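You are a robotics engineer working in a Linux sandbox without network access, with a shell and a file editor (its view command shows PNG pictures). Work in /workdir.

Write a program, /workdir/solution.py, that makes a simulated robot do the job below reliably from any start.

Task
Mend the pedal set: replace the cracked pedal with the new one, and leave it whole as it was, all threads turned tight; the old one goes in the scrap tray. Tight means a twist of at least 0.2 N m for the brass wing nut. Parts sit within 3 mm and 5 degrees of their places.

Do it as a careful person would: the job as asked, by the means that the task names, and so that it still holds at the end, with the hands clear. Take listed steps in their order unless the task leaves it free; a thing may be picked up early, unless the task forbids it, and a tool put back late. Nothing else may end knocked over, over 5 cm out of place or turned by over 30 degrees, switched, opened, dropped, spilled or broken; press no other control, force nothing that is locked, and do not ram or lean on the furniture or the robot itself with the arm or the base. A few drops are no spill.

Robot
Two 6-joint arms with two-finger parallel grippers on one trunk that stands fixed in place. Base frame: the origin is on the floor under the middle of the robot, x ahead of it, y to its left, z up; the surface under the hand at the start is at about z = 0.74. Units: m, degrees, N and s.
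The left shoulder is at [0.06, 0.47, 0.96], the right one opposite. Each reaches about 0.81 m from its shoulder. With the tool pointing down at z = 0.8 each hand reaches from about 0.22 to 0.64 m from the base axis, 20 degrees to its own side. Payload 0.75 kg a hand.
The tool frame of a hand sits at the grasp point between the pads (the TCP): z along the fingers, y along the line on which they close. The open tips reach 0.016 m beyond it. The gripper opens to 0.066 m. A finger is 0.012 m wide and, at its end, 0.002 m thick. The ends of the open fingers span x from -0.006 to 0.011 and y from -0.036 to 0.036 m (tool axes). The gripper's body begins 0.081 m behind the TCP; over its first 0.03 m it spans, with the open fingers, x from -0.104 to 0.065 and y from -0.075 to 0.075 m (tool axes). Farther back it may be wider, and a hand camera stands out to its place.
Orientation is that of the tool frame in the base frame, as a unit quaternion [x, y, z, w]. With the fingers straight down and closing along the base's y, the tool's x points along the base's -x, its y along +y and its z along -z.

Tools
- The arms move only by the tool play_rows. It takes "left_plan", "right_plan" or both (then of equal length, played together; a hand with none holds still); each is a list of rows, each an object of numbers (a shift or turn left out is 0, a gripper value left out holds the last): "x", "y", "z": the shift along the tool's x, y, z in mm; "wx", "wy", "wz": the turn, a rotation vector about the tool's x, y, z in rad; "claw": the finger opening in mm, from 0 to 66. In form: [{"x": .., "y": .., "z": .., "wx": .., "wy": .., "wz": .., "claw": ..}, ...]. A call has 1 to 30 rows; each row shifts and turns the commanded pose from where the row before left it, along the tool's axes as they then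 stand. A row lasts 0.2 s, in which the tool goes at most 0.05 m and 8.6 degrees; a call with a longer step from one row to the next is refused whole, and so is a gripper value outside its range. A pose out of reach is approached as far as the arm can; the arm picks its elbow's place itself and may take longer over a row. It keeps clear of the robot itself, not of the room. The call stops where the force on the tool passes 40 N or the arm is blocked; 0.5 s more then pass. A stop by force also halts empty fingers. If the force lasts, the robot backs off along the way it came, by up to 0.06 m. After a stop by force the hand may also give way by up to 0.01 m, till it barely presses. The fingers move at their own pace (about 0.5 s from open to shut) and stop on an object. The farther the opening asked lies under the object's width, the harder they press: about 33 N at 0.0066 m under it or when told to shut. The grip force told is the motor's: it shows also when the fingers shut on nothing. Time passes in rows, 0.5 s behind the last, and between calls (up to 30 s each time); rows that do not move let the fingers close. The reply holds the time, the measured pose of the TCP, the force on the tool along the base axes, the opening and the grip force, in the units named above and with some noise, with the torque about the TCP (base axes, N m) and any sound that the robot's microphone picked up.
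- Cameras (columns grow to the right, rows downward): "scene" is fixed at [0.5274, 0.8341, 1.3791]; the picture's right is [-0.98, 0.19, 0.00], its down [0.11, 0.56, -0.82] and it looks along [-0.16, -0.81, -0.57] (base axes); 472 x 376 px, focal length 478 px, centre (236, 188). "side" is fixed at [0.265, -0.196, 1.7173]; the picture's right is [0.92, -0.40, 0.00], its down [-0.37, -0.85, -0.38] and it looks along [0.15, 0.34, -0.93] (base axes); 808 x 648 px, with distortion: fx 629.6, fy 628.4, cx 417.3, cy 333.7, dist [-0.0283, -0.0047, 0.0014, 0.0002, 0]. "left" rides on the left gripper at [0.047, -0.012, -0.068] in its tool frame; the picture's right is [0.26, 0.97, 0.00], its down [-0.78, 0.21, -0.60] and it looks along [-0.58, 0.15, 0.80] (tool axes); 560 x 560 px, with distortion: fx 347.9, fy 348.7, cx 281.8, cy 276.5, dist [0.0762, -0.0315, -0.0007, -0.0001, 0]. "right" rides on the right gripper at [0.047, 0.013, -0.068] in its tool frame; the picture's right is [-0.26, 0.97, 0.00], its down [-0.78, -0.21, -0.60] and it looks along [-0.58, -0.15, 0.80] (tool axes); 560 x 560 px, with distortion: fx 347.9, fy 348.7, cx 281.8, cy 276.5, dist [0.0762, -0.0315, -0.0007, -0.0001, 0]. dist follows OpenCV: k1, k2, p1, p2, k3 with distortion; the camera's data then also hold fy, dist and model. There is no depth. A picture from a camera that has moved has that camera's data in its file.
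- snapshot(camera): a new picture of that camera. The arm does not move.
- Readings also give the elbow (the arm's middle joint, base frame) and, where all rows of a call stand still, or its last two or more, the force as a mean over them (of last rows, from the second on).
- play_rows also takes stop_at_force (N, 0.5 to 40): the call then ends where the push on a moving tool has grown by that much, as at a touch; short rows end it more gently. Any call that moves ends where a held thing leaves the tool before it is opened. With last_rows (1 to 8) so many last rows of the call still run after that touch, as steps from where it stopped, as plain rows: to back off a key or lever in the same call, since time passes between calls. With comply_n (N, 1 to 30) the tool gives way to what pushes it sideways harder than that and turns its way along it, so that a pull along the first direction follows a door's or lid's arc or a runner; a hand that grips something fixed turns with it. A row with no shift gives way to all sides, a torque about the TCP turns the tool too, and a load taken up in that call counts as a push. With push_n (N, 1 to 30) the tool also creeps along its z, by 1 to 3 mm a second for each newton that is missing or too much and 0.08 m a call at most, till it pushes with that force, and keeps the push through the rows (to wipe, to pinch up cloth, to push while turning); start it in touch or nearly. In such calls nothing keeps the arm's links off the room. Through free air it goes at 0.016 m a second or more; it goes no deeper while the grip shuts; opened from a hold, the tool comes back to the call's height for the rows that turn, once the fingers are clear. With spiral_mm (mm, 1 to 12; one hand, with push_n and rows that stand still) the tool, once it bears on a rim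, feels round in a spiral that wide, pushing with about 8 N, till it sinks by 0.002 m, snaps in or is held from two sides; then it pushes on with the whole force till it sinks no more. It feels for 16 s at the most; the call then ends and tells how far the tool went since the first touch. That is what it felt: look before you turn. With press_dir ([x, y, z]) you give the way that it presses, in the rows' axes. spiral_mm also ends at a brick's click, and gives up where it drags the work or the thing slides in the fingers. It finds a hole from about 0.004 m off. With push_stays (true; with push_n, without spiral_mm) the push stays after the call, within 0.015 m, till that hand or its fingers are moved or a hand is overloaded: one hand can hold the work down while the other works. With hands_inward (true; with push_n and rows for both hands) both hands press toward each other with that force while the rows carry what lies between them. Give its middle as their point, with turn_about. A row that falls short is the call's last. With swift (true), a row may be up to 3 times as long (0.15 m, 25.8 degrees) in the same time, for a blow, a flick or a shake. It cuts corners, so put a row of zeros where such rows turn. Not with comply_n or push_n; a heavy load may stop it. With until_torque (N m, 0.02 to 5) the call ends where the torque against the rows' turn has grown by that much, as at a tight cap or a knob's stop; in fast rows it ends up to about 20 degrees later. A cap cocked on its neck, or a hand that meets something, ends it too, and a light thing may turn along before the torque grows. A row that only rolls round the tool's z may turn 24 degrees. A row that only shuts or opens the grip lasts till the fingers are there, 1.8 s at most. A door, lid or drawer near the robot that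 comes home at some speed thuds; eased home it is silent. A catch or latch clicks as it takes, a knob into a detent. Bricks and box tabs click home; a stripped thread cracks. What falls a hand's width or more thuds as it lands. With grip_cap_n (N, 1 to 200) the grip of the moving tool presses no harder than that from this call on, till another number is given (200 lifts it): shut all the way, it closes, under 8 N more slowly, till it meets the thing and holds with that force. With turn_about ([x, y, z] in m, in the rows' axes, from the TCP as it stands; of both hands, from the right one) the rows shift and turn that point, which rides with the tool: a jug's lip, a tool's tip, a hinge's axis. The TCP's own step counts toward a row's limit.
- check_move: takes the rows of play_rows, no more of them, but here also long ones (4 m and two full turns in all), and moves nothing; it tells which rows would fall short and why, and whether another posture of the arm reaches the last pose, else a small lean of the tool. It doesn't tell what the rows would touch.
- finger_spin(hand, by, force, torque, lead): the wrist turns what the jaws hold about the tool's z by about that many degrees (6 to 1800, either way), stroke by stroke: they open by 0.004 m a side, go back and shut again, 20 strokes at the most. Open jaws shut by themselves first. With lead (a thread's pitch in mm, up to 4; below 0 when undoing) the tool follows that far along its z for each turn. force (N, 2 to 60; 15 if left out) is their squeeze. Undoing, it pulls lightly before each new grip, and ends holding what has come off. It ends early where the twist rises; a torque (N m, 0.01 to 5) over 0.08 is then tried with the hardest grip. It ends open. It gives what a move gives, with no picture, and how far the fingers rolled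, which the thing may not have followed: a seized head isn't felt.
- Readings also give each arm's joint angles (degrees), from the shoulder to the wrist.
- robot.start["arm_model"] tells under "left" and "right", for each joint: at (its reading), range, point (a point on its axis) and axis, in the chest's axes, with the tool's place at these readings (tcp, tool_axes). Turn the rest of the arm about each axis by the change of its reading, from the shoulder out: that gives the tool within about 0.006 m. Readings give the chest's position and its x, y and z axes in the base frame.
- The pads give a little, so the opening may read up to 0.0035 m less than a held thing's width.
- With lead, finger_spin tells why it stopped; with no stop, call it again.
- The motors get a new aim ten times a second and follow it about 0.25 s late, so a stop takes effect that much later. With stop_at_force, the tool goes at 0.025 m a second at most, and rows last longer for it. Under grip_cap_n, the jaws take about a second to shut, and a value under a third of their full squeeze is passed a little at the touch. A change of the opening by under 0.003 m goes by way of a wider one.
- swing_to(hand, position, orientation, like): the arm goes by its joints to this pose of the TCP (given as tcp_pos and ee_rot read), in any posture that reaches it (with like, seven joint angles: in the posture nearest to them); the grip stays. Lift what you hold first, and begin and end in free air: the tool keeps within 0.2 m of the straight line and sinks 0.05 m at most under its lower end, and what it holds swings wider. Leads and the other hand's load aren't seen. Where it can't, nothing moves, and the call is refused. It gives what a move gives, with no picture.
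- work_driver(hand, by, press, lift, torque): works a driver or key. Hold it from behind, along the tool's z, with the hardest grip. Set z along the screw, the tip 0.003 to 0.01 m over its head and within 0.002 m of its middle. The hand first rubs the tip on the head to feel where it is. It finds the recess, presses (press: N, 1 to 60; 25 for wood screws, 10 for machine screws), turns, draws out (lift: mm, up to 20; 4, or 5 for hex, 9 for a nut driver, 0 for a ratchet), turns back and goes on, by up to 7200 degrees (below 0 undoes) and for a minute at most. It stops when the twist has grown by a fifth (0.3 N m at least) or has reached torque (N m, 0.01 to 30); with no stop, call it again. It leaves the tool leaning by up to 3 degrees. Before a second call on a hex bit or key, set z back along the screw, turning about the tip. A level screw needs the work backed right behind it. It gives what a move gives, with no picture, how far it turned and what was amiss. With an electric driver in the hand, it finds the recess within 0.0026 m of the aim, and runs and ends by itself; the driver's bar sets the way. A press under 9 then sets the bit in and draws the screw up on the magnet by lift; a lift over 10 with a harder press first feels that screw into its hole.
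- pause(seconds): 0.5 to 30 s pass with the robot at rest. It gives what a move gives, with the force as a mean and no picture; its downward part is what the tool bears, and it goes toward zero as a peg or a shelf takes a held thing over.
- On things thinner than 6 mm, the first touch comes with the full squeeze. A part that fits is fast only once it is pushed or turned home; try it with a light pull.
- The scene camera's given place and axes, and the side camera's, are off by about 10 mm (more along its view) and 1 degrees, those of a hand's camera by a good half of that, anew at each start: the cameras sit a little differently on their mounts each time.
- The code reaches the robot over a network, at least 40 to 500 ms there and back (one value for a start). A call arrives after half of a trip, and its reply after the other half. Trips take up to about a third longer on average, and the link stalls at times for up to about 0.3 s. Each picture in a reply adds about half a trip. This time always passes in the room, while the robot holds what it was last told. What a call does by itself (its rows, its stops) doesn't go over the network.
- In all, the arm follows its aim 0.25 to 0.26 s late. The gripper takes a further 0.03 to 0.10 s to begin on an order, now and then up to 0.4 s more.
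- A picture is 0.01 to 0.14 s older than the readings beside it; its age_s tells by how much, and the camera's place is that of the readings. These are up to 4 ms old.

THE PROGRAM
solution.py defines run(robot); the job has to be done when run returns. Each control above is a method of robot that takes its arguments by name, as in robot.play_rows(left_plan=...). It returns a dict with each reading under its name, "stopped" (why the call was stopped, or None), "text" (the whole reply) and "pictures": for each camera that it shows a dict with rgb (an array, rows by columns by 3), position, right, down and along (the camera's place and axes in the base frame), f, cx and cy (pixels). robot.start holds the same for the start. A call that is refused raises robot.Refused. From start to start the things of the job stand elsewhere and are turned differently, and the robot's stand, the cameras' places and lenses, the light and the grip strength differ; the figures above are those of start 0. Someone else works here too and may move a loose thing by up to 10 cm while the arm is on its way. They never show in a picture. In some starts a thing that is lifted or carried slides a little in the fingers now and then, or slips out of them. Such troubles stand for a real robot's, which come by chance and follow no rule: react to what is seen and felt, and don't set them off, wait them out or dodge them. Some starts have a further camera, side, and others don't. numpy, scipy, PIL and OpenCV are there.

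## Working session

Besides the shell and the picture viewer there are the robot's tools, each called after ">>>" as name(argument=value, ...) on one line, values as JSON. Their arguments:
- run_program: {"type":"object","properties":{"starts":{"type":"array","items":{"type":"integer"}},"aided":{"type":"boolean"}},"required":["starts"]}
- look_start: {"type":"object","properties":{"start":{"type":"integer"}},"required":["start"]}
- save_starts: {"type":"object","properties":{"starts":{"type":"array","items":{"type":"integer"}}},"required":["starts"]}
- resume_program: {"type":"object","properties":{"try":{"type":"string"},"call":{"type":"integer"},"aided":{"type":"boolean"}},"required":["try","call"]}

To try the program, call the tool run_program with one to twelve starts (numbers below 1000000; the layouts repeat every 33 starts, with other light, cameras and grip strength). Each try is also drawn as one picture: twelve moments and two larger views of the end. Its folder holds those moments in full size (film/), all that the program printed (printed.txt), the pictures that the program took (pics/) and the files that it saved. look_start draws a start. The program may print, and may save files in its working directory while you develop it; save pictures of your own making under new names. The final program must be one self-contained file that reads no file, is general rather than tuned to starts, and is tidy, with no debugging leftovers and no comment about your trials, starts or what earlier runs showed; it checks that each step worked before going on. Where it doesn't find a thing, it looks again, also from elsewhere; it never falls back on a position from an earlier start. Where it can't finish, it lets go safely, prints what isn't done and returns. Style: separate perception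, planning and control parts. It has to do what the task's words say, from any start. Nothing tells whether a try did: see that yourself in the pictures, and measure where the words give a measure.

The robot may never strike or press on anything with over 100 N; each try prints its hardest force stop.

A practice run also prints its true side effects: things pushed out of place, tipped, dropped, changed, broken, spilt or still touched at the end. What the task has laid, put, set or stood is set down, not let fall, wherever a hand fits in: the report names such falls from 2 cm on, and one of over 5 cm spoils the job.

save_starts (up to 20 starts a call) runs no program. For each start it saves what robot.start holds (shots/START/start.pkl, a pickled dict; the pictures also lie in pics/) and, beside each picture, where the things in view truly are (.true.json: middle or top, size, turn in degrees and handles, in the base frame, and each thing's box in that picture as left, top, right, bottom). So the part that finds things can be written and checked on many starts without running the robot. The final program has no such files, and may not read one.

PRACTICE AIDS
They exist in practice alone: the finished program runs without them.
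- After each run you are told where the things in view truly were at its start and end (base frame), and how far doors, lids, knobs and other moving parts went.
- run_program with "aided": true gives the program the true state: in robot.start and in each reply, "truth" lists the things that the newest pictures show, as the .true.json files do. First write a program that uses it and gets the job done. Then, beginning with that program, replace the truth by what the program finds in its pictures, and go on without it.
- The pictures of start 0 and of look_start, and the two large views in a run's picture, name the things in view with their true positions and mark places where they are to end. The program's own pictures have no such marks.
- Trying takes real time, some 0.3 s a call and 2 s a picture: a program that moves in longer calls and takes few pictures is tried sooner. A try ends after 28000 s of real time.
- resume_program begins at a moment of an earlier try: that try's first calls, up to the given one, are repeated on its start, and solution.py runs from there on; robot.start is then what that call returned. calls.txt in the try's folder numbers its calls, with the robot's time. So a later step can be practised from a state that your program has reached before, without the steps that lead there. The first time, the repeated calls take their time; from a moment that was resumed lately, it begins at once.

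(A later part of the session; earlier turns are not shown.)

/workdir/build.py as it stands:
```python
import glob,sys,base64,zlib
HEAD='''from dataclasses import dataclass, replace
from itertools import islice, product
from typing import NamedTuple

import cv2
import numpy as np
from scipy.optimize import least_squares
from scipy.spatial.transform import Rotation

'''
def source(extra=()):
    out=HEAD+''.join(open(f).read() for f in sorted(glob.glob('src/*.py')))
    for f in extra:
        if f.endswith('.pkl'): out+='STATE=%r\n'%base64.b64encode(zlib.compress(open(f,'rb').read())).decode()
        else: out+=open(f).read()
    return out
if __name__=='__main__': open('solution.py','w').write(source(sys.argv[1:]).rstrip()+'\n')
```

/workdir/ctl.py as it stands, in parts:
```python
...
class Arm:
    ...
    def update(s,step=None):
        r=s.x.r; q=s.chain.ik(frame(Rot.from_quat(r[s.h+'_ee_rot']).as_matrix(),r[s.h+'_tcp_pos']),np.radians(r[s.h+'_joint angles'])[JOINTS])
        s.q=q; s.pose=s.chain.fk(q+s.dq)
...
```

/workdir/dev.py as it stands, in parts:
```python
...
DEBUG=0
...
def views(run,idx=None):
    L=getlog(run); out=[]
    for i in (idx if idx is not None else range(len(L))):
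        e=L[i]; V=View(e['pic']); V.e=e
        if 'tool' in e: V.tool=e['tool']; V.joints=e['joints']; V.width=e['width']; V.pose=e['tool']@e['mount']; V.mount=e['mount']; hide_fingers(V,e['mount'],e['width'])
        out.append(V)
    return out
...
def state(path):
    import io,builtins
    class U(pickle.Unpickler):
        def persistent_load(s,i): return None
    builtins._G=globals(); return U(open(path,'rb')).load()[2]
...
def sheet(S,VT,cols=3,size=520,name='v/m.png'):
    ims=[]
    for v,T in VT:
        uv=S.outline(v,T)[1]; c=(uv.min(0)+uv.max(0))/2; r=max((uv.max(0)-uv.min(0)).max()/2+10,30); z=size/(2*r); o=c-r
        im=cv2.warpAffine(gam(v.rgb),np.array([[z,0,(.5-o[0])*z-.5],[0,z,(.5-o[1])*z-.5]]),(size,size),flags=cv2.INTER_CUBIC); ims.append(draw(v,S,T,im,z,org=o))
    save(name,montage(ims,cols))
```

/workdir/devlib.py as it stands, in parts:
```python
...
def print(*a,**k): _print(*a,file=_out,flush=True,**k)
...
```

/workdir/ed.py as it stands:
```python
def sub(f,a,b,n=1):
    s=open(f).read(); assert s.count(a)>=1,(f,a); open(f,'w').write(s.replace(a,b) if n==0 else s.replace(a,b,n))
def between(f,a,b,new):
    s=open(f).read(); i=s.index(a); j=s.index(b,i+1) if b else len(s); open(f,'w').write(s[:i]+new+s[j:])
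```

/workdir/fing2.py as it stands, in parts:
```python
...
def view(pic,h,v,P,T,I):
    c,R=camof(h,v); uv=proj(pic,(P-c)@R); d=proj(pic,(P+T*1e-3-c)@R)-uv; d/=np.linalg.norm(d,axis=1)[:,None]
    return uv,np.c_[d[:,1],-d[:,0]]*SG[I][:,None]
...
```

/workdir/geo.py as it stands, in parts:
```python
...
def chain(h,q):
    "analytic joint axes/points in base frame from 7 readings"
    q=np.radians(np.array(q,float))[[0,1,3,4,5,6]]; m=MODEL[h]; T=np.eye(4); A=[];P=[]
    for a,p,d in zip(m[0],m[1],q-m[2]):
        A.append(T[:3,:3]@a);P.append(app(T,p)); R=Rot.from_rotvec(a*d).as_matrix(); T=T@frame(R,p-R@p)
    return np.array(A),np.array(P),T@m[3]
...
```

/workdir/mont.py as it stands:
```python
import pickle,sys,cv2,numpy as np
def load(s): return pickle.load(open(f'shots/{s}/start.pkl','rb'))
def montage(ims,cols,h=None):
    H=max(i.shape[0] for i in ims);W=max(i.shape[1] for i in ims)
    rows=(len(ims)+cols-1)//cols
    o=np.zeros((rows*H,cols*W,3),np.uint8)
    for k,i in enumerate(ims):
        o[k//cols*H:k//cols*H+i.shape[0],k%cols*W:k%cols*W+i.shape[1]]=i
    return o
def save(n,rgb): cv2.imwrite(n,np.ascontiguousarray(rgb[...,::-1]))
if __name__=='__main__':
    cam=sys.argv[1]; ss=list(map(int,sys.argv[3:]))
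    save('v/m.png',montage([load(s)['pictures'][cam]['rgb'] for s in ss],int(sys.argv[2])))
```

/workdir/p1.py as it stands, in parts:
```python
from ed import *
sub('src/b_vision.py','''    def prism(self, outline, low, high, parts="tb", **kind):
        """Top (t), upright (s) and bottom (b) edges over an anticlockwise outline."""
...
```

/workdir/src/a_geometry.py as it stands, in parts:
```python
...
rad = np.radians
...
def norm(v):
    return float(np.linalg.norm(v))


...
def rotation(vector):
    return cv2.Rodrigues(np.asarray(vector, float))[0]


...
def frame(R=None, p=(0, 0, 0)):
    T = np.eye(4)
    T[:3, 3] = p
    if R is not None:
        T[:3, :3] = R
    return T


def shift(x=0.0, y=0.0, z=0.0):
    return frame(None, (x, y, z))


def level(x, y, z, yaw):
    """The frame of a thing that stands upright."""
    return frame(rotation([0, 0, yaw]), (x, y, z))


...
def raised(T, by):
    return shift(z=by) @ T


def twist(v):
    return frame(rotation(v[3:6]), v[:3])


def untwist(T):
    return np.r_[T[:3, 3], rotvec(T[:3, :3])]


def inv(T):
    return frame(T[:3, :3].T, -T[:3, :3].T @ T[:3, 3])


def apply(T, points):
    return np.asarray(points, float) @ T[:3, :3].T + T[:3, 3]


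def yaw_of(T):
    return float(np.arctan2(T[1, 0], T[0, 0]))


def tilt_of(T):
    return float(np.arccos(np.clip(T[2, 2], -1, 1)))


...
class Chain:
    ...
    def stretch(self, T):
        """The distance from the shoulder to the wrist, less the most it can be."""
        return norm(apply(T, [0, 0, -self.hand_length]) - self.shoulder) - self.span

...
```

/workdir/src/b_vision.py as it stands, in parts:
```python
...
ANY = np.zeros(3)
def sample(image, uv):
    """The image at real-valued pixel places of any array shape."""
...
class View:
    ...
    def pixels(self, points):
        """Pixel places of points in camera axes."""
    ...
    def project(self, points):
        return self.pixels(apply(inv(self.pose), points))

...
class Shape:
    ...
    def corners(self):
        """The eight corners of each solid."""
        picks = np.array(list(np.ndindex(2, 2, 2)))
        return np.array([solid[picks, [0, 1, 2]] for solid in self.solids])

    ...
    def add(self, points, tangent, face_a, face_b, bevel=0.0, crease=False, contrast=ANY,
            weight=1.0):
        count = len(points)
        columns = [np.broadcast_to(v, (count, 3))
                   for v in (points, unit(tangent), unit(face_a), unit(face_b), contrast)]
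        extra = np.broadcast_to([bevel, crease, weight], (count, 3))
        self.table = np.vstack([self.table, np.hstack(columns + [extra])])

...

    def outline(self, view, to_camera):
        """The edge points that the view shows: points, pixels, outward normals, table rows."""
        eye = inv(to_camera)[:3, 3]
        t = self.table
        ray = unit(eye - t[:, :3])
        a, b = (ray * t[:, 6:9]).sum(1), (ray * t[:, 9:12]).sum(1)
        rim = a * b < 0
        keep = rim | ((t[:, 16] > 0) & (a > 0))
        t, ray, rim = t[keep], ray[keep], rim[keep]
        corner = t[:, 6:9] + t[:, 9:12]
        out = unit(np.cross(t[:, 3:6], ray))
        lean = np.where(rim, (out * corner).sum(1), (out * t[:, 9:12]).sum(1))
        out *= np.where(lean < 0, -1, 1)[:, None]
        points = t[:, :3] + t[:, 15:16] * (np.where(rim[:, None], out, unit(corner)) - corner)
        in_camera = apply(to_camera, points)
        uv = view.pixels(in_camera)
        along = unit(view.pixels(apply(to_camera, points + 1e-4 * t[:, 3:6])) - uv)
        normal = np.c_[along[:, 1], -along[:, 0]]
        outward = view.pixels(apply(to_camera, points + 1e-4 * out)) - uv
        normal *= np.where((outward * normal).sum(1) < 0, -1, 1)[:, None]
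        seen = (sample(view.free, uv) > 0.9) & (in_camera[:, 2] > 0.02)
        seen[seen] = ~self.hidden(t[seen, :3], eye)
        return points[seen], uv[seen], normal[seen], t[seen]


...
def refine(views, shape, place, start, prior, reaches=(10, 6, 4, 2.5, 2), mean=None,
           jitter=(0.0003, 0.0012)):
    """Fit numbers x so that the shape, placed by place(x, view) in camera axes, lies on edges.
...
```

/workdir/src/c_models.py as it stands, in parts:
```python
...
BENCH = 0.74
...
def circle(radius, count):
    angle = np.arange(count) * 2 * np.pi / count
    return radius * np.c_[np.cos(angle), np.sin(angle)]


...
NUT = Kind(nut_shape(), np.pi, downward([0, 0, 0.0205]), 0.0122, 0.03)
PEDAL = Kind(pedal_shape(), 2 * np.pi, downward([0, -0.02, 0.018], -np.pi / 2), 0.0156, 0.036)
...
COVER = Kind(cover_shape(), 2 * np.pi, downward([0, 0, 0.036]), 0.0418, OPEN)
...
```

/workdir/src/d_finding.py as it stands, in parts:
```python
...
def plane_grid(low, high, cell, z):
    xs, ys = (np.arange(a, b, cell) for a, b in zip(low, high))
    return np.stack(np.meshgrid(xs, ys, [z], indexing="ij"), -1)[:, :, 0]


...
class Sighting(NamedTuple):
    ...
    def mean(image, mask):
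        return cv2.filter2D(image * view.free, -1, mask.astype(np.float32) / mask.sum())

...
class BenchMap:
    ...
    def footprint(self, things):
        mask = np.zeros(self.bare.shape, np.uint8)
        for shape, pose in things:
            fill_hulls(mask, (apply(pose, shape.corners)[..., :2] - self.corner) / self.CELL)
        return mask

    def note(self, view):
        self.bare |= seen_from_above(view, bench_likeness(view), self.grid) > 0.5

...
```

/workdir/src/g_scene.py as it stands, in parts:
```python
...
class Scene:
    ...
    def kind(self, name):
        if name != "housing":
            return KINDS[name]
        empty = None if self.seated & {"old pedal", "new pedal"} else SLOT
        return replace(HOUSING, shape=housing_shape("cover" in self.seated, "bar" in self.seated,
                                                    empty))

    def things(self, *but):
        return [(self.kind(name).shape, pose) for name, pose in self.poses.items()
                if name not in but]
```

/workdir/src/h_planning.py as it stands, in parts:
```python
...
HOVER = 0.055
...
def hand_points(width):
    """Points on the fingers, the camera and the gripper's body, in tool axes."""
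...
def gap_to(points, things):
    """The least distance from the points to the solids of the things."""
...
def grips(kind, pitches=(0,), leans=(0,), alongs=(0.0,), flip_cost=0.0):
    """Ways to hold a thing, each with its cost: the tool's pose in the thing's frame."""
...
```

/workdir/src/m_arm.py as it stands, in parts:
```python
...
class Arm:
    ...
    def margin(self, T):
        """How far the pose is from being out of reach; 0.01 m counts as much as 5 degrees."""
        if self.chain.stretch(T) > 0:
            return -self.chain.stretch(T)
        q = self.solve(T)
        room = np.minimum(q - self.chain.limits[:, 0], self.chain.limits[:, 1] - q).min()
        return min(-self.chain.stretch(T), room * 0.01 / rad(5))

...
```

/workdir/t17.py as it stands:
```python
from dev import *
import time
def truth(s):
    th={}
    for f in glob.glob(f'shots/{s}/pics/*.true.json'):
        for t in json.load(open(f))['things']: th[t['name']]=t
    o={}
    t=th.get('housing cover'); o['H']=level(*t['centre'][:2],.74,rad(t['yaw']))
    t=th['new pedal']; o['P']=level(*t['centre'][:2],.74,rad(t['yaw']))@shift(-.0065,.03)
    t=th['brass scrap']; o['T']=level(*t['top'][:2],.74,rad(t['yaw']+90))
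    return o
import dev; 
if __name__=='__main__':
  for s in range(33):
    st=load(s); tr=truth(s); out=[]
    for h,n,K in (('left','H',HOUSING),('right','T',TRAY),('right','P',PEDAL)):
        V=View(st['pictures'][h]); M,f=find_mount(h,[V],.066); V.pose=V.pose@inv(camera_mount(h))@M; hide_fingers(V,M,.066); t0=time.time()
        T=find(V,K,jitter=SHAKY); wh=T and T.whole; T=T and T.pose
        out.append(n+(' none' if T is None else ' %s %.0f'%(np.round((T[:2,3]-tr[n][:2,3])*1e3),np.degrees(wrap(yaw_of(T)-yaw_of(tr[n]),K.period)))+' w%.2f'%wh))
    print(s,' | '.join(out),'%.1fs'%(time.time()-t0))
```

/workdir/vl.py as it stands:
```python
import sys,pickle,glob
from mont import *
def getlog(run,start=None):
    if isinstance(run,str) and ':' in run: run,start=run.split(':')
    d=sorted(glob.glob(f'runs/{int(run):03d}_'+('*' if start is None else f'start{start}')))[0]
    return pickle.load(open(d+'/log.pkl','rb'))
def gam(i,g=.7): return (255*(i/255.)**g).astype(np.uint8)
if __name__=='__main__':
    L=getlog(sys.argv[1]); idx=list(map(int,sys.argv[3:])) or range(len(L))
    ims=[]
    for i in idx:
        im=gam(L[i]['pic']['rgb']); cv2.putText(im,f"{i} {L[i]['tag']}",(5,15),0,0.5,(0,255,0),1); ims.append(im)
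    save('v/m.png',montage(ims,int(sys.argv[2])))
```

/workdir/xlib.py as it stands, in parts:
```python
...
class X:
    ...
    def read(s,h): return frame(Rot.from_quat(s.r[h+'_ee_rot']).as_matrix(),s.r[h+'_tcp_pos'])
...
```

View /workdir/v/m.png

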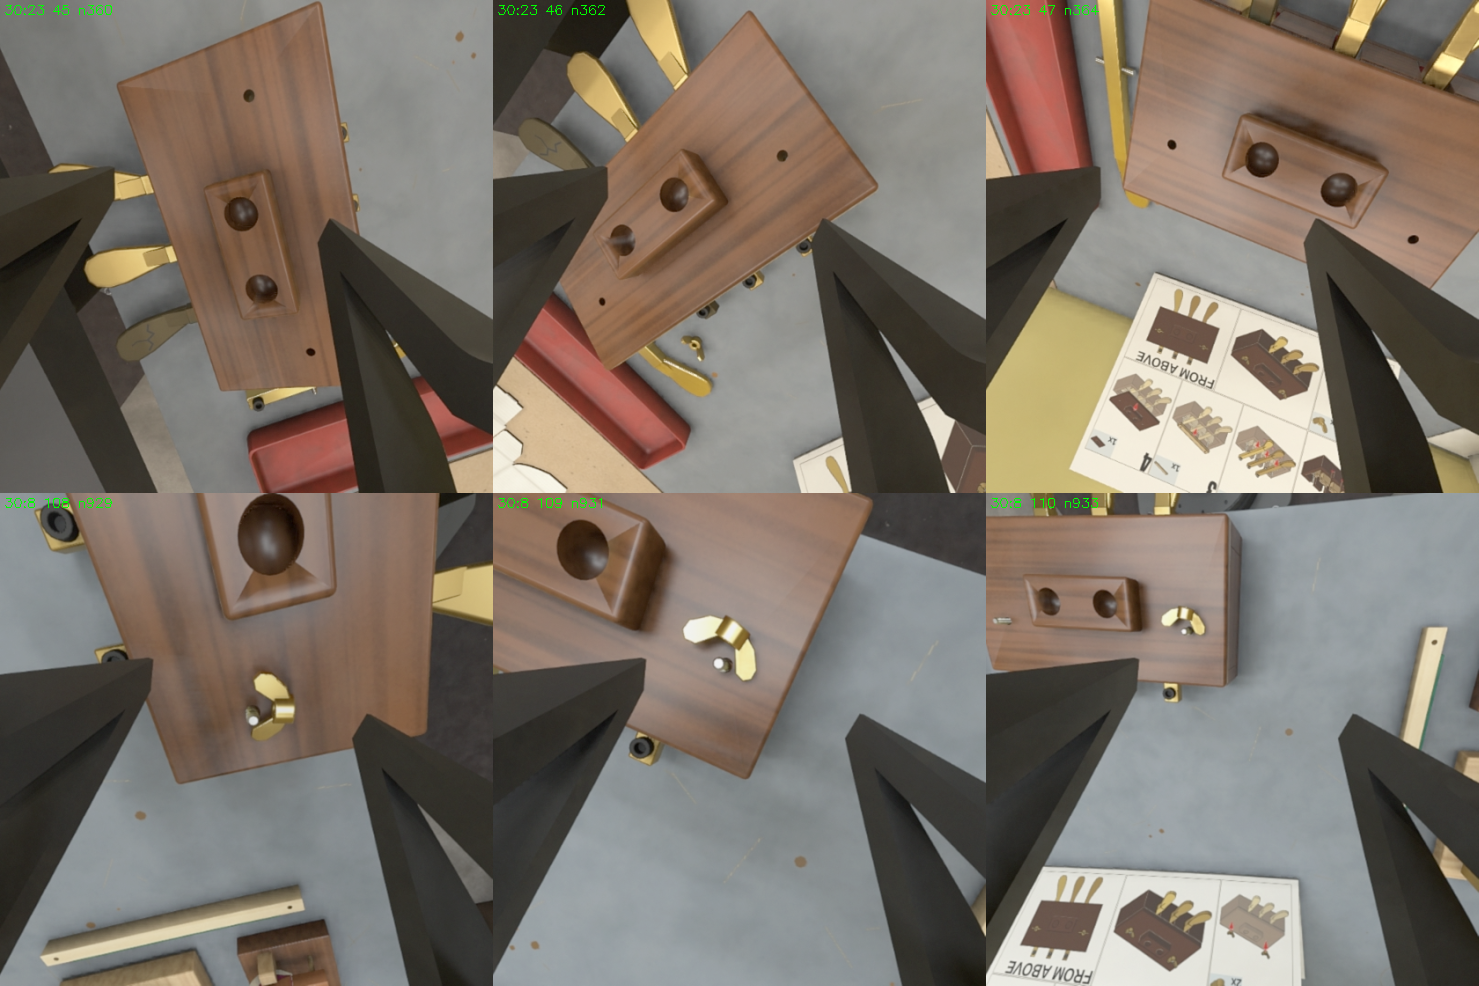

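```bash
cd /workdir && cat > fall.py <<'E'
def edge_nearness(view, contrast, blur):
    """For each of twelve directions, how near each pixel is to an edge that faces that way."""
    log = np.log(view.image + 10)
    slope = np.stack([cv2.Sobel(log, -1, 1, 0), cv2.Sobel(log, -1, 0, 1)], -1) / 8
    maps = []
    for way in circle(1, 12):
        along, across = (slope @ v @ contrast if contrast.any() else 0.6 * np.linalg.norm(slope @ v, axis=2)
                         for v in (way, way[::-1] * [-1, 1]))
        edge = (along > 0.04) & (abs(across) < 0.5 * along) & (view.free > 0)
        distance = cv2.distanceTransform((~edge).astype(np.uint8), cv2.DIST_L2, 3)
        maps.append(1 / (1 + (distance / blur) ** 2))
    maps = np.array(maps)
    return np.where(view.free > 0, maps - 0.7 * maps.mean(0), 0.15).astype(np.float32)


def edge_scores(view, nearness, shape, pose, shifts):
    """How well the shape's outline lies on edges, for the pose moved by each of the shifts."""
    points, uv, normal, _ = shape.outline(view, inv(view.pose) @ pose)
    pick = slice(None, None, len(points) // 40 + 1)
    ways = np.round(np.arctan2(normal[pick, 1], normal[pick, 0]) / rad(30)).astype(int) % 12
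    to_camera = inv(view.pose).astype(np.float32)
    P = apply(to_camera @ pose, points[pick]).astype(np.float32) + (shifts @ to_camera[:3, :3].T)[:, None]
    u, v = np.moveaxis(np.clip(view.pixels(P), 0, len(view.free) - 1).astype(int), -1, 0)
    return (nearness[ways, v, u].sum(1) + 0.15 * 8) / (len(ways) + 8)


def find_fallen(views, kind, last, things):
    rng = np.random.default_rng(0)
    small = kind is NUT
    step = 0.003 if small else 0.009
    spots = np.concatenate([plane_grid(last[:2, 3] - 0.09, last[:2, 3] + 0.09, step, z).reshape(-1, 3)
                            for z in np.arange(BENCH + 0.004, last[2, 3] + 0.012, step)])
    middle = kind.shape.corners.reshape(-1, 3).mean(0)
    return spots
E
cat > t37.py <<'E'
from dev import *
import time
exec(open('fall.py').read())
V=views('30:8',[108,109,110,46,47])
ims=[]
for v in V:
    log=np.log(v.image+10); g=log[...,1]-log[...,2]; r=log[...,0]-log[...,1]
    ims.append(np.clip(np.dstack([(g-r)*400+60]*3),0,255).astype(np.uint8)[::2,::2])
    ims.append(np.clip(np.dstack([(log[...,1]-4)*160]*3),0,255).astype(np.uint8)[::2,::2])
save('v/m.png',montage(ims,4))
E
python3 t37.py
```

```text
(no output)
```

View /workdir/v/m.png

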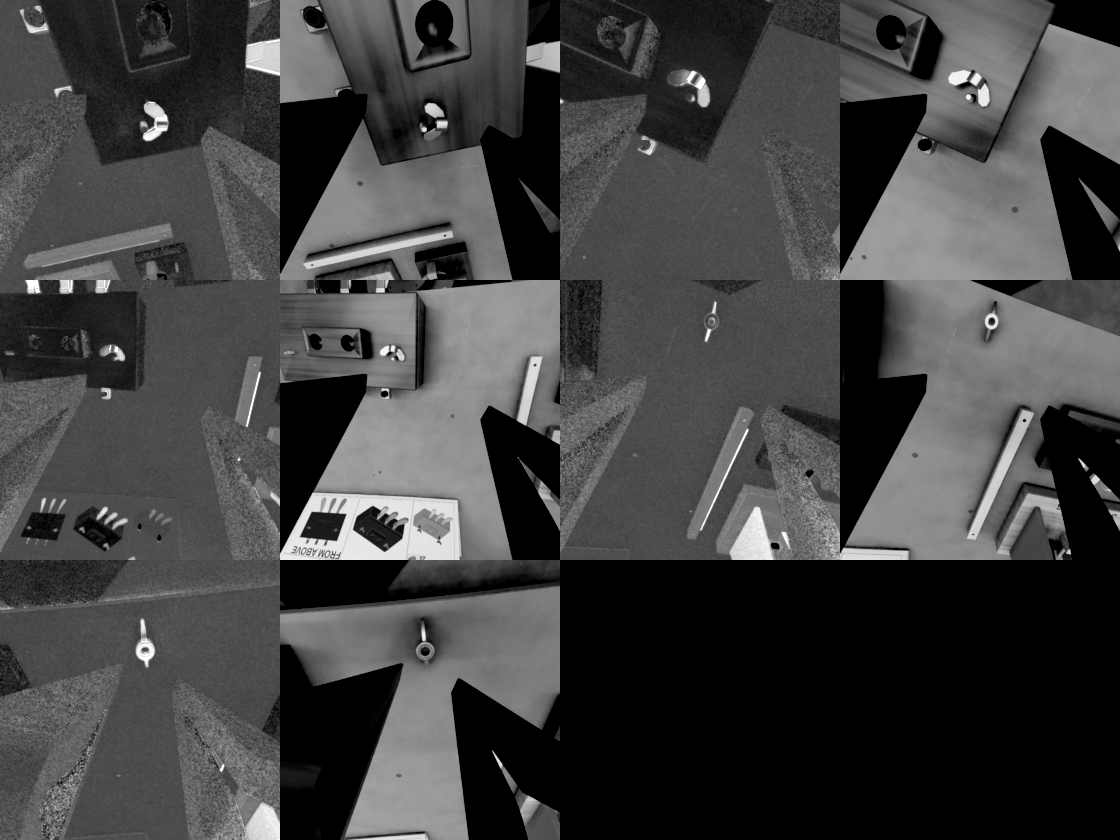

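```bash
cd /workdir && python3 - <<'E'
import json,glob,collections
c=collections.Counter(); sz={}
for s in range(33):
    seen=set()
    for f in glob.glob(f'shots/{s}/pics/*.true.json'):
        for t in json.load(open(f))['things']:
            seen.add(t['name']); sz[t['name']]=t.get('size')
    c.update(seen)
for k,v in c.most_common(): print(v,k,sz[k],end=' | ')
E
```

```text
33 housing cover [0.25, 0.135, 0.038] | 33 pedal housing [0.25, 0.136, 0.086] | 33 brass scrap [0.089, 0.294] | 33 new pedal [0.051, 0.246, 0.021] | 33 left pedal [0.051, 0.246, 0.021] | 33 brass wing nut [0.038, 0.014, 0.019] | 33 middle pedal [0.038, 0.246, 0.021] | 33 cracked pedal [0.051, 0.246, 0.021] | 31 felt hammer head [0.01, 0.077, 0.016] | 30 hammer rest rail [0.256, 0.02, 0.016] | 29 scrap tray [0.095, 0.3, 0.028] | 13 head rack [0.21, 0.095, 0.042] | 7 white mailer left inner wall None | 5 white mailer left wall top None | 5 leaflet [0.42, 0.193, 0.265] | 2 hammer jig [0.28, 0.15, 0.176] | # NOTES (dev only)
```

```bash
cd /workdir && cat > fall.py <<'E'
def edge_nearness(view, contrast, blur):
    """For each of twelve directions, how near each pixel is to an edge that faces that way."""
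    log = np.log(view.image + 10)
    slope = np.stack([cv2.Sobel(log, -1, 1, 0), cv2.Sobel(log, -1, 0, 1)], -1) / 8
    maps = []
    for x, y in circle(1, 12):
        along, across = (change @ contrast if contrast.any() else np.linalg.norm(change, axis=2) * 0.6
                         for change in (slope @ [x, y], slope @ [-y, x]))
        edge = (along > 0.04) & (abs(across) < 0.5 * along) & (view.free > 0)
        distance = cv2.distanceTransform((~edge).astype(np.uint8), cv2.DIST_L2, 3)
        maps.append(1 / (1 + (distance / blur) ** 2))
    return np.where(view.free > 0, maps - 0.7 * np.mean(maps, 0), 0.1).astype(np.float32)


def edge_scores(view, nearness, shape, pose, shifts):
    """How well the shape's outline lies on edges, for the pose moved by each of the shifts."""
    to_camera = inv(view.pose)
    points, _, normal, _ = shape.outline(view, to_camera @ pose, everywhere=True)
    pick = slice(None, None, len(points) // 40 + 1)
    ways = np.round(np.arctan2(normal[pick, 1], normal[pick, 0]) / rad(30)).astype(int) % 12
    moves = (shifts @ to_camera[:3, :3].T).astype(np.float32)
    uv = view.pixels(apply(to_camera @ pose, points[pick]).astype(np.float32) + moves[:, None])
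    u, v = np.moveaxis(np.clip(uv, 0, len(view.free) - 1).astype(int), -1, 0)
    return nearness[ways, v, u].mean(1)


def track_freely(views, shape, guess, reaches=(12, 8, 5, 3, 2), leeway=0.01):
    """The pose of a thing that may lie at any slant, and is within a few millimetres of the guess."""
    fit = refine(views, shape, lambda x, view: inv(view.pose) @ guess @ twist(x), np.zeros(6),
                 [leeway] * 3 + [leeway * 20] * 3, reaches)
    return guess @ twist(fit.x), fit


def yellow_spots(views, spots, count):
    """Those of the spots at which the views show the most yellow."""
    def yellow(view):
        log = np.log(view.image + 10)
        gold = np.maximum(log @ [-1, 2, -1] / 0.25, log[..., 1] * 4 - 21).clip(0, 1)
        gold = np.where(view.free > 0, cv2.GaussianBlur(gold * (log[..., 1] > 4), (0, 0), 6), 0.1)
        return sample(gold.astype(np.float32), view.project(spots)).clip(0.02, 0.4)

    return spots[np.argsort(-np.prod([yellow(view) for view in views], 0))[:count]]


def find_fallen(views, kind, last, contrast=ANY):
    random = np.random.default_rng(len(views))
    step = 0.004 if kind is NUT else 0.011
    spots = np.concatenate([plane_grid(last[:2, 3] - 0.1, last[:2, 3] + 0.1, step, z).reshape(-1, 3)
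                            for z in np.arange(BENCH + 0.004, last[2, 3] + 0.015, step)])
    if kind is NUT:
        spots = yellow_spots(views, spots, 1500)
        turns = [level(0, 0, 0, yaw) @ frame(rotation([roll, 0, 0])) @ level(0, 0, 0, spin)
                 for yaw in rad(np.arange(0, 360, 15))
                 for roll, spin in rad([(0, 0), (180, 0), (95, 0), (95, 15), (95, -15)])]
    else:
        turns = [level(0, 0, 0, yaw_of(last)) @ frame(rotation(turn))
                 for turn in random.normal(0, rad([8, 8, 10]), (200, 3)) * random.uniform(0, 2, (200, 1))]
    corners = kind.shape.corners.reshape(-1, 3)
    middle = (corners.min(0) + corners.max(0)) / 2
    maps = [edge_nearness(view, contrast, step * 800) for view in views]
    centre, starts = spots.mean(0), []
    for turn in turns:
        pose = shift(*centre) @ turn @ shift(*-middle)
        shifts = spots[spots[:, 2] + apply(pose, corners)[:, 2].min() - centre[2] > BENCH - step] - centre
        if len(shifts):
            scores = sum(edge_scores(view, nearness, kind.shape, pose, shifts) for view, nearness in zip(views, maps))
            starts.append((scores.max(), shift(*shifts[scores.argmax()]) @ pose))
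    starts.sort(key=lambda start: -start[0])
    found = [track_freely(views, kind.shape, pose, (16, 12, 8, 5, 3, 2)) for _, pose in starts[:25]]
    if DEBUG:
        for (sc, p0), (p, fit) in zip(starts, found): print('   %.2f' % sc, p0[:3, 3] * 1e3, '->', p[:3, 3] * 1e3, '%.0f %.0f' % tuple(np.degrees([yaw_of(p), tilt_of(p)])), '%.2f %d' % (fit.share, fit.count))
    return max(found, key=lambda f: f[1].share * f[1].count)
E
python3 - <<'E'
from ed import *
sub('src/b_vision.py','def outline(self, view, to_camera):','def outline(self, view, to_camera, everywhere=False):')
sub('src/b_vision.py','seen = (sample(view.free, uv) > 0.9) & (in_camera[:, 2] > 0.02)','seen = ((sample(view.free, uv) > 0.9) | everywhere) & (in_camera[:, 2] > 0.02)')
E
cat > t37.py <<'E'
from dev import *
import time
exec(open('fall.py').read())
import dev; DEBUG=1
np.set_printoptions(precision=1)
VT=[]
for run,idx,st,kind in (('30:23',[45,46,47],'runs/030_start23/state_drop355.pkl',COVER),('30:8',[108,109,110],'runs/030_start8/state_drop924.pkl',NUT)):
    V=views(run,idx); last=state(st).lost[2]; t=time.time(); print(last[:3,3],np.degrees(yaw_of(last)))
    p,fit=find_fallen(V,kind,last); print(time.time()-t,p[:3,:3]*100,fit.shares)
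    VT+=[(v,T,kind) for v,T in zip(V,fit.placings)]
ims=[]
for v,T,k in VT:
    sheet(k.shape,[(v,T)],1,400,'v/t.png'); ims.append(load('v/t.png'))
save('v/m.png',montage(ims,3))
E
python3 t37.py | awk 'NR<9 || (NR>26 && NR<40) || NR>55'
```

```text
[0.4 0.1 0.8] -109.82644248151081
   0.88 [354.5  22.4 813. ] -> [354.7  28.2 819.4] -92 20 0.95 473
   0.88 [358.2  29.8 814.3] -> [354.7  28.2 819.4] -92 20 0.94 470
   0.83 [353.1  30.3 813.2] -> [354.8  28.2 819.4] -92 20 0.95 470
   0.83 [356.2 -29.  813.5] -> [356.2 -31.4 810.2] -90 20 0.36 178
   0.81 [353.1  32.7 823.9] -> [354.7  28.2 819.4] -92 20 0.95 473
   0.77 [353.1  32.4 823.9] -> [354.7  28.2 819.4] -92 20 0.95 472
   0.76 [349.8   6.2 780.8] -> [349.7   9.8 782.1] -88 21 0.29 154
6.483877897262573 [[  -3.    94.1  -33.7]
 [-100.    -2.7    1.2]
 [   0.2   33.7   94.2]] [0.9595375722543352, 0.9593023255813954, 0.934640522875817]
[0.4 0.2 0.8] -107.76910882122982
   1.10 [379.1 173.9 820.8] -> [381.  172.8 819.7] 74 95 0.80 166
   1.05 [379.1 173.9 820.8] -> [381.  172.8 819.7] 74 95 0.81 166
   0.96 [379.1 173.9 816.8] -> [380.8 172.4 818.1] 74 88 0.77 177
   0.96 [378.8 167.6 816.8] -> [380.8 172.3 818.1] 75 87 0.77 178
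   0.94 [447.5 155.6 832.8] -> [450.1 153.4 829. ] 85 172 0.52 68
   0.94 [447.5 155.6 836.8] -> [449.3 151.7 831. ] -92 178 0.54 68
   0.93 [399.5 167.6 803.2] -> [395.9 167.  800.1] -105 12 0.45 115
   0.93 [399.5 167.6 803.2] -> [395.8 167.  800. ] 75 13 0.46 116
   0.92 [384.  176.  824.8] -> [381.  172.8 819.8] 74 95 0.80 165
3.482301950454712 [[ 25.7   1.4  96.6]
 [ 93.5  25.  -25.2]
 [-24.5  96.8   5.1]] [0.625, 0.7469879518072289, 0.9705882352941176]Traceback (most recent call last):
  File "/workdir/t37.py", line 13, in <module>
    sheet(k.shape,[(v,T)],1,400,'v/t.png'); ims.append(load('v/t.png'))
                                                       ~~~~^^^^^^^^^^^
  File "/workdir/mont.py", line 2, in load
    def load(s): return pickle.load(open(f'shots/{s}/start.pkl','rb'))
                                    ~~~~^^^^^^^^^^^^^^^^^^^^^^^^^^^^^
FileNotFoundError: [Errno 2] No such file or directory: 'shots/v/t.png/start.pkl'
```

View /workdir/v/m.png

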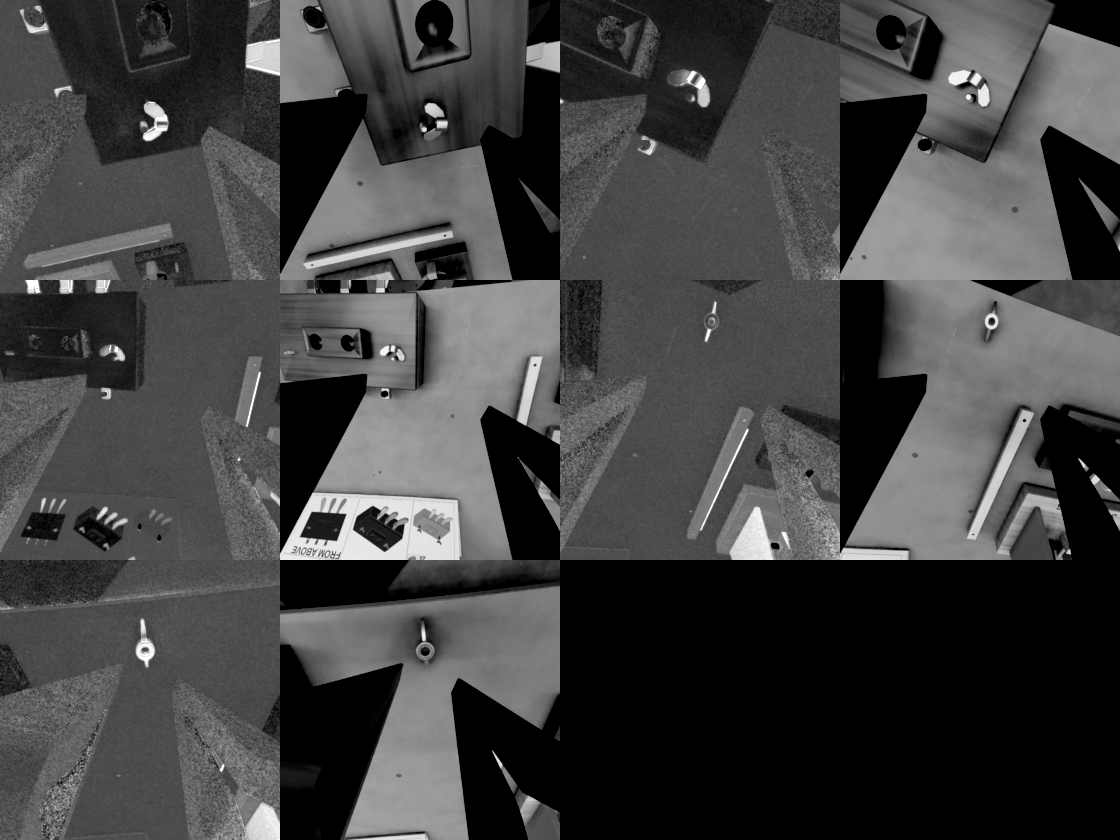

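```bash
cd /workdir && sed -i "s#ims.append(load('v/t.png'))#ims.append(cv2.imread('v/t.png')[...,::-1])#" t37.py && python3 t37.py >/dev/null
```

```text
(no output)
```

View /workdir/v/m.png

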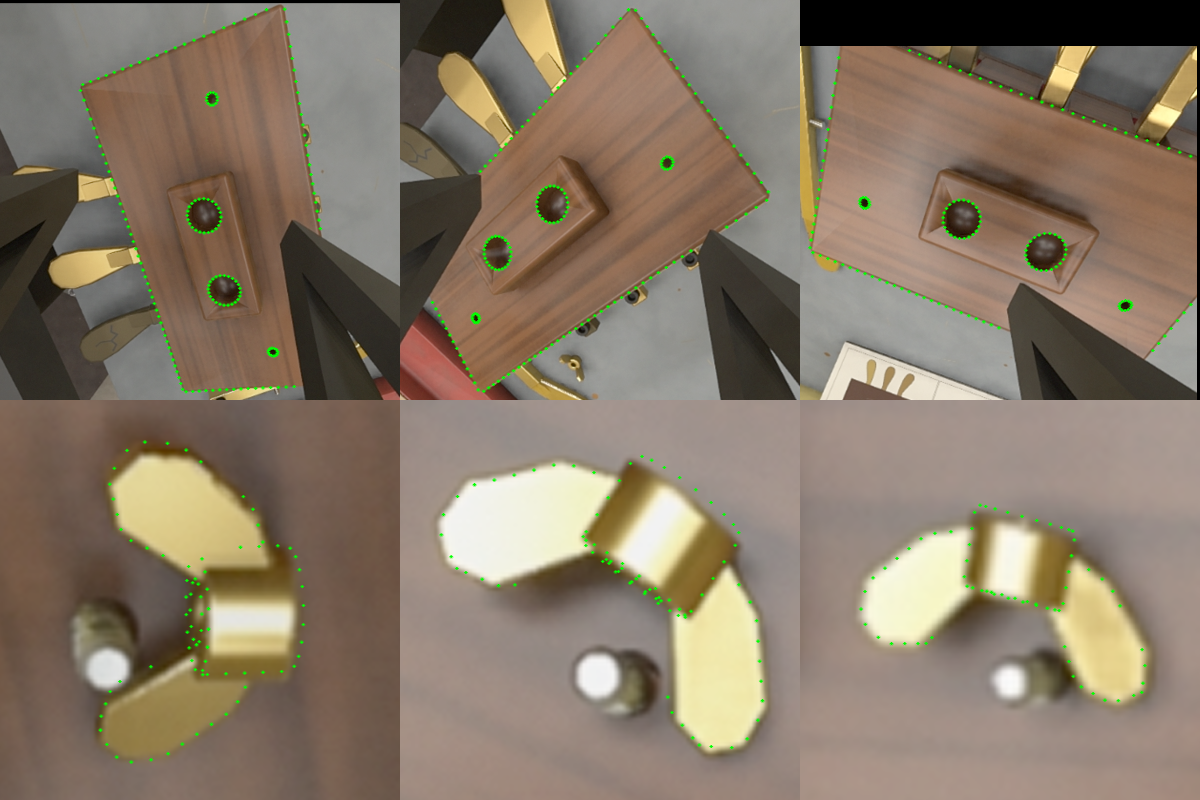

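```bash
cd /workdir && cat dry.py | head -60; cat > t38.py <<'E'
from dev import *
J=state('runs/030_start24/state_1.pkl'); S=J.scene; A=J.hands.arms
S.poses['housing']=level(.3586,.0284,BENCH,rad(-90)); S.poses['new pedal']=P=level(.4869,.0087,BENCH,rad(-10.1))
for V in views('30:24'): V.front=S.bench.front; S.bench.note(V)
oth=S.things('new pedal'); r=A['right']
for c,g in grips(PEDAL,range(-40,41,10),(0,),(0,-.055,.06,.1)):
    T=P@g; st=max(r.chain.stretch(T),r.chain.stretch(raised(T,HOVER)))
    if st<0: print(untwist(inv(PEDAL.grip)@g)[[0,3,4,5]],'%.3f gap %.3f margin %.3f'%(st,gap_to(apply(T,hand_points(.036)),oth),r.margin(T)))
room=S.bench.room(oth,edge=False); im=np.dstack([np.clip(room*4000,0,200)+55*(room>0)]*3).astype(np.uint8); im[S.bench.footprint([(PEDAL.shape,P)])>0]=(255,200,0); im[S.bench.footprint(oth)>0]=(160,60,60)
save('v/m.png',cv2.resize(im[::-1,::-1],None,fx=4,fy=4,interpolation=cv2.INTER_NEAREST))
E
python3 t38.py
```

```text
import sys,time
from t17 import *
import dev
class Fake:
    def __init__(s,st): s.start=st
LOG=[]; ROUTES=[[]]; import os; STOP=int(os.environ.get('STOP',99))
def follow(self,way,lead=1.0,**o):
    for q in way:
        lim=self.chain.limits
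        if (q<lim[:,0]).any() or (q>lim[:,1]).any(): LOG.append('LIMIT %s'%np.degrees(q).round())
        if abs(q-self.joints).max()>rad(30): LOG.append('JUMP %s %s'%(np.degrees(self.joints).round(),np.degrees(q).round()))
        self.joints=q
Arm.follow=follow
def claw(s,w): s.load=None; s.width=max(w,s.exp)
Arm.claw=claw
Arm.roll=lambda s,a,**o:s.follow([s.joints+np.eye(6)[5]*a*s.chain.roll_sense*k/8 for k in range(1,9)])
Arm.relax=lambda s:None
def play(s,rows,**o):
    s.n=getattr(s,'n',0)+1; s.stopped=None; s.torque=np.array([0,0,.1 if o else .9]); s.roll(sum(r.get('wz',0) for r in rows))
    if o and s.n>2: s.stopped='t'
Arm.play=play
def look(self,arm,T=None):
    if T is not None: arm.travel(T)
Hands.look=look
def still(self,arm,name): arm.exp=KINDS[name].width; return True
Arm.exp=0
Hands.still_there=still
dev.aim=lambda h,a:None
Hands.agree=lambda s,n,b:s.seek(s.use('left'),n)
Hands.map_bench=lambda s:None
Arm.look=lambda s:None
dev.find_dragged=lambda v,k,e:e
dev.is_below=lambda *a:True
dev.dull_slots=lambda *a:[]
def setup(s,edit=None):
    st=load(s); tr=truth(s); J=Job(Fake(st)); P=dict(housing=tr['H'],tray=tr['T']); P['new pedal']=tr['P']
    if edit: edit(P)
    J.scene.bench=BenchMap({8:.3,31:.2}.get(s,tr['T'][0,3]-.225))
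    g=J.scene.bench.grid; ty=round((tr['T'][1,3]+.002)/.05)*.05-.002 if s not in(8,31) else -.302; tx=tr['T'][0,3]
    card=max(.63,max(apply(P[n],KINDS[n].shape.corners)[...,0].max() for n in ('housing','new pedal'))+.02)
    J.scene.bench.bare=(g[...,1]>ty-.095)&(g[...,1]<ty+.74)&~((abs(g[...,1]-ty-.696)<.014)&(abs(g[...,0]-tx)<.13))&(g[...,0]<card)
    def seek(self,arm,name):
        T=self.scene.poses.setdefault(name,P.get(name)); n=len(list(islice(overviews(arm,apply(T,KINDS[name].shape.corners).reshape(-1,3),.29),2)))
        if n<2: LOG.append('FEW VIEWS %s %d'%(name,n))
        return T
    def calibrate(self,arm,name):
        V=calibration_views(arm,apply(self.seek(arm,name),[0,0,.04])); 
        if len(V)<6: LOG.append('CAL %d'%len(V))
        for T in V: arm.travel(T)
        return []
    Hands.seek=seek; Hands.calibrate=calibrate; dev.right_way_round=lambda v,h:h; dev.tarnished_slot=lambda v,h:.06
    return J
def picture(J,ims):
    b=J.scene.bench; im=np.dstack([b.bare*120+60]*3).astype(np.uint8)
    im[b.footprint([(HOUSING.shape,T) for T in ROUTES[-1]])>0]=(120,120,200); im[b.footprint([(HOUSING.shape,J.home)])>0]=(150,150,220); im[b.footprint([(PEDAL.shape,J.p0)])>0]=(150,220,220)
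    for (n,T),c in zip(J.scene.poses.items(),[(130,70,30),(200,30,30),(255,220,0),(255,0,255),(0,0,255),(170,100,50),(255,255,200),(0,90,0)]): im[b.footprint([(KINDS[n].shape,T)])>0]=c
    im=cv2.resize(np.ascontiguousarray(im[::-1,::-1]),None,fx=1.25,fy=1.25,interpolation=cv2.INTER_NEAREST); ims.append(np.pad(im,((2,2),(2,2),(0,0))))
if __name__=='__main__':
    ims=[]; S=list(map(int,sys.argv[1:])) or range(33); dev.DEBUG=len(S)==1
    for s in S:
[-0.055  0.     0.     0.   ] -0.025 gap 0.005 margin 0.016
[-0.002 -0.     0.175  0.   ] -0.010 gap 0.000 margin 0.004
[-0.057 -0.     0.175  0.   ] -0.054 gap 0.001 margin 0.031
[-0.004  0.     0.349  0.   ] -0.040 gap 0.000 margin 0.021
[-0.059  0.     0.349  0.   ] -0.083 gap 0.002 margin 0.040
[-0.006 -0.     0.524  0.   ] -0.067 gap 0.000 margin 0.030
[-0.061 -0.     0.524  0.   ] -0.109 gap 0.002 margin 0.044
[ 0.054 -0.     0.524  0.   ] -0.019 gap 0.000 margin 0.005
[-0.008  0.     0.698  0.   ] -0.089 gap 0.000 margin 0.033
[-0.063  0.     0.698  0.   ] -0.129 gap 0.000 margin 0.045
[0.052 0.    0.698 0.   ] -0.042 gap 0.000 margin 0.014
[0.092 0.    0.698 0.   ] -0.010 gap 0.000 margin -0.007
[-0.008  1.074 -0.     2.952] -0.089 gap 0.000 margin 0.034
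[-0.063  1.074 -0.     2.952] -0.129 gap 0.002 margin 0.046
[ 0.052  1.074 -0.     2.952] -0.042 gap 0.000 margin 0.015
[ 0.092  1.074 -0.     2.952] -0.010 gap 0.000 margin -0.007
[-0.006  0.813 -0.     3.035] -0.067 gap 0.000 margin 0.030
[-0.061  0.813 -0.     3.035] -0.109 gap 0.002 margin 0.045
[ 0.054  0.813 -0.     3.035] -0.019 gap 0.000 margin 0.005
[-0.004  0.546 -0.     3.094] -0.040 gap 0.000 margin 0.022
[-0.059  0.546 -0.     3.094] -0.083 gap 0.003 margin 0.040
[-0.002  0.274 -0.     3.13 ] -0.010 gap 0.001 margin 0.004
[-0.057  0.274 -0.     3.13 ] -0.054 gap 0.001 margin 0.031
[-0.055  0.     0.     3.142] -0.025 gap 0.005 margin 0.016
```

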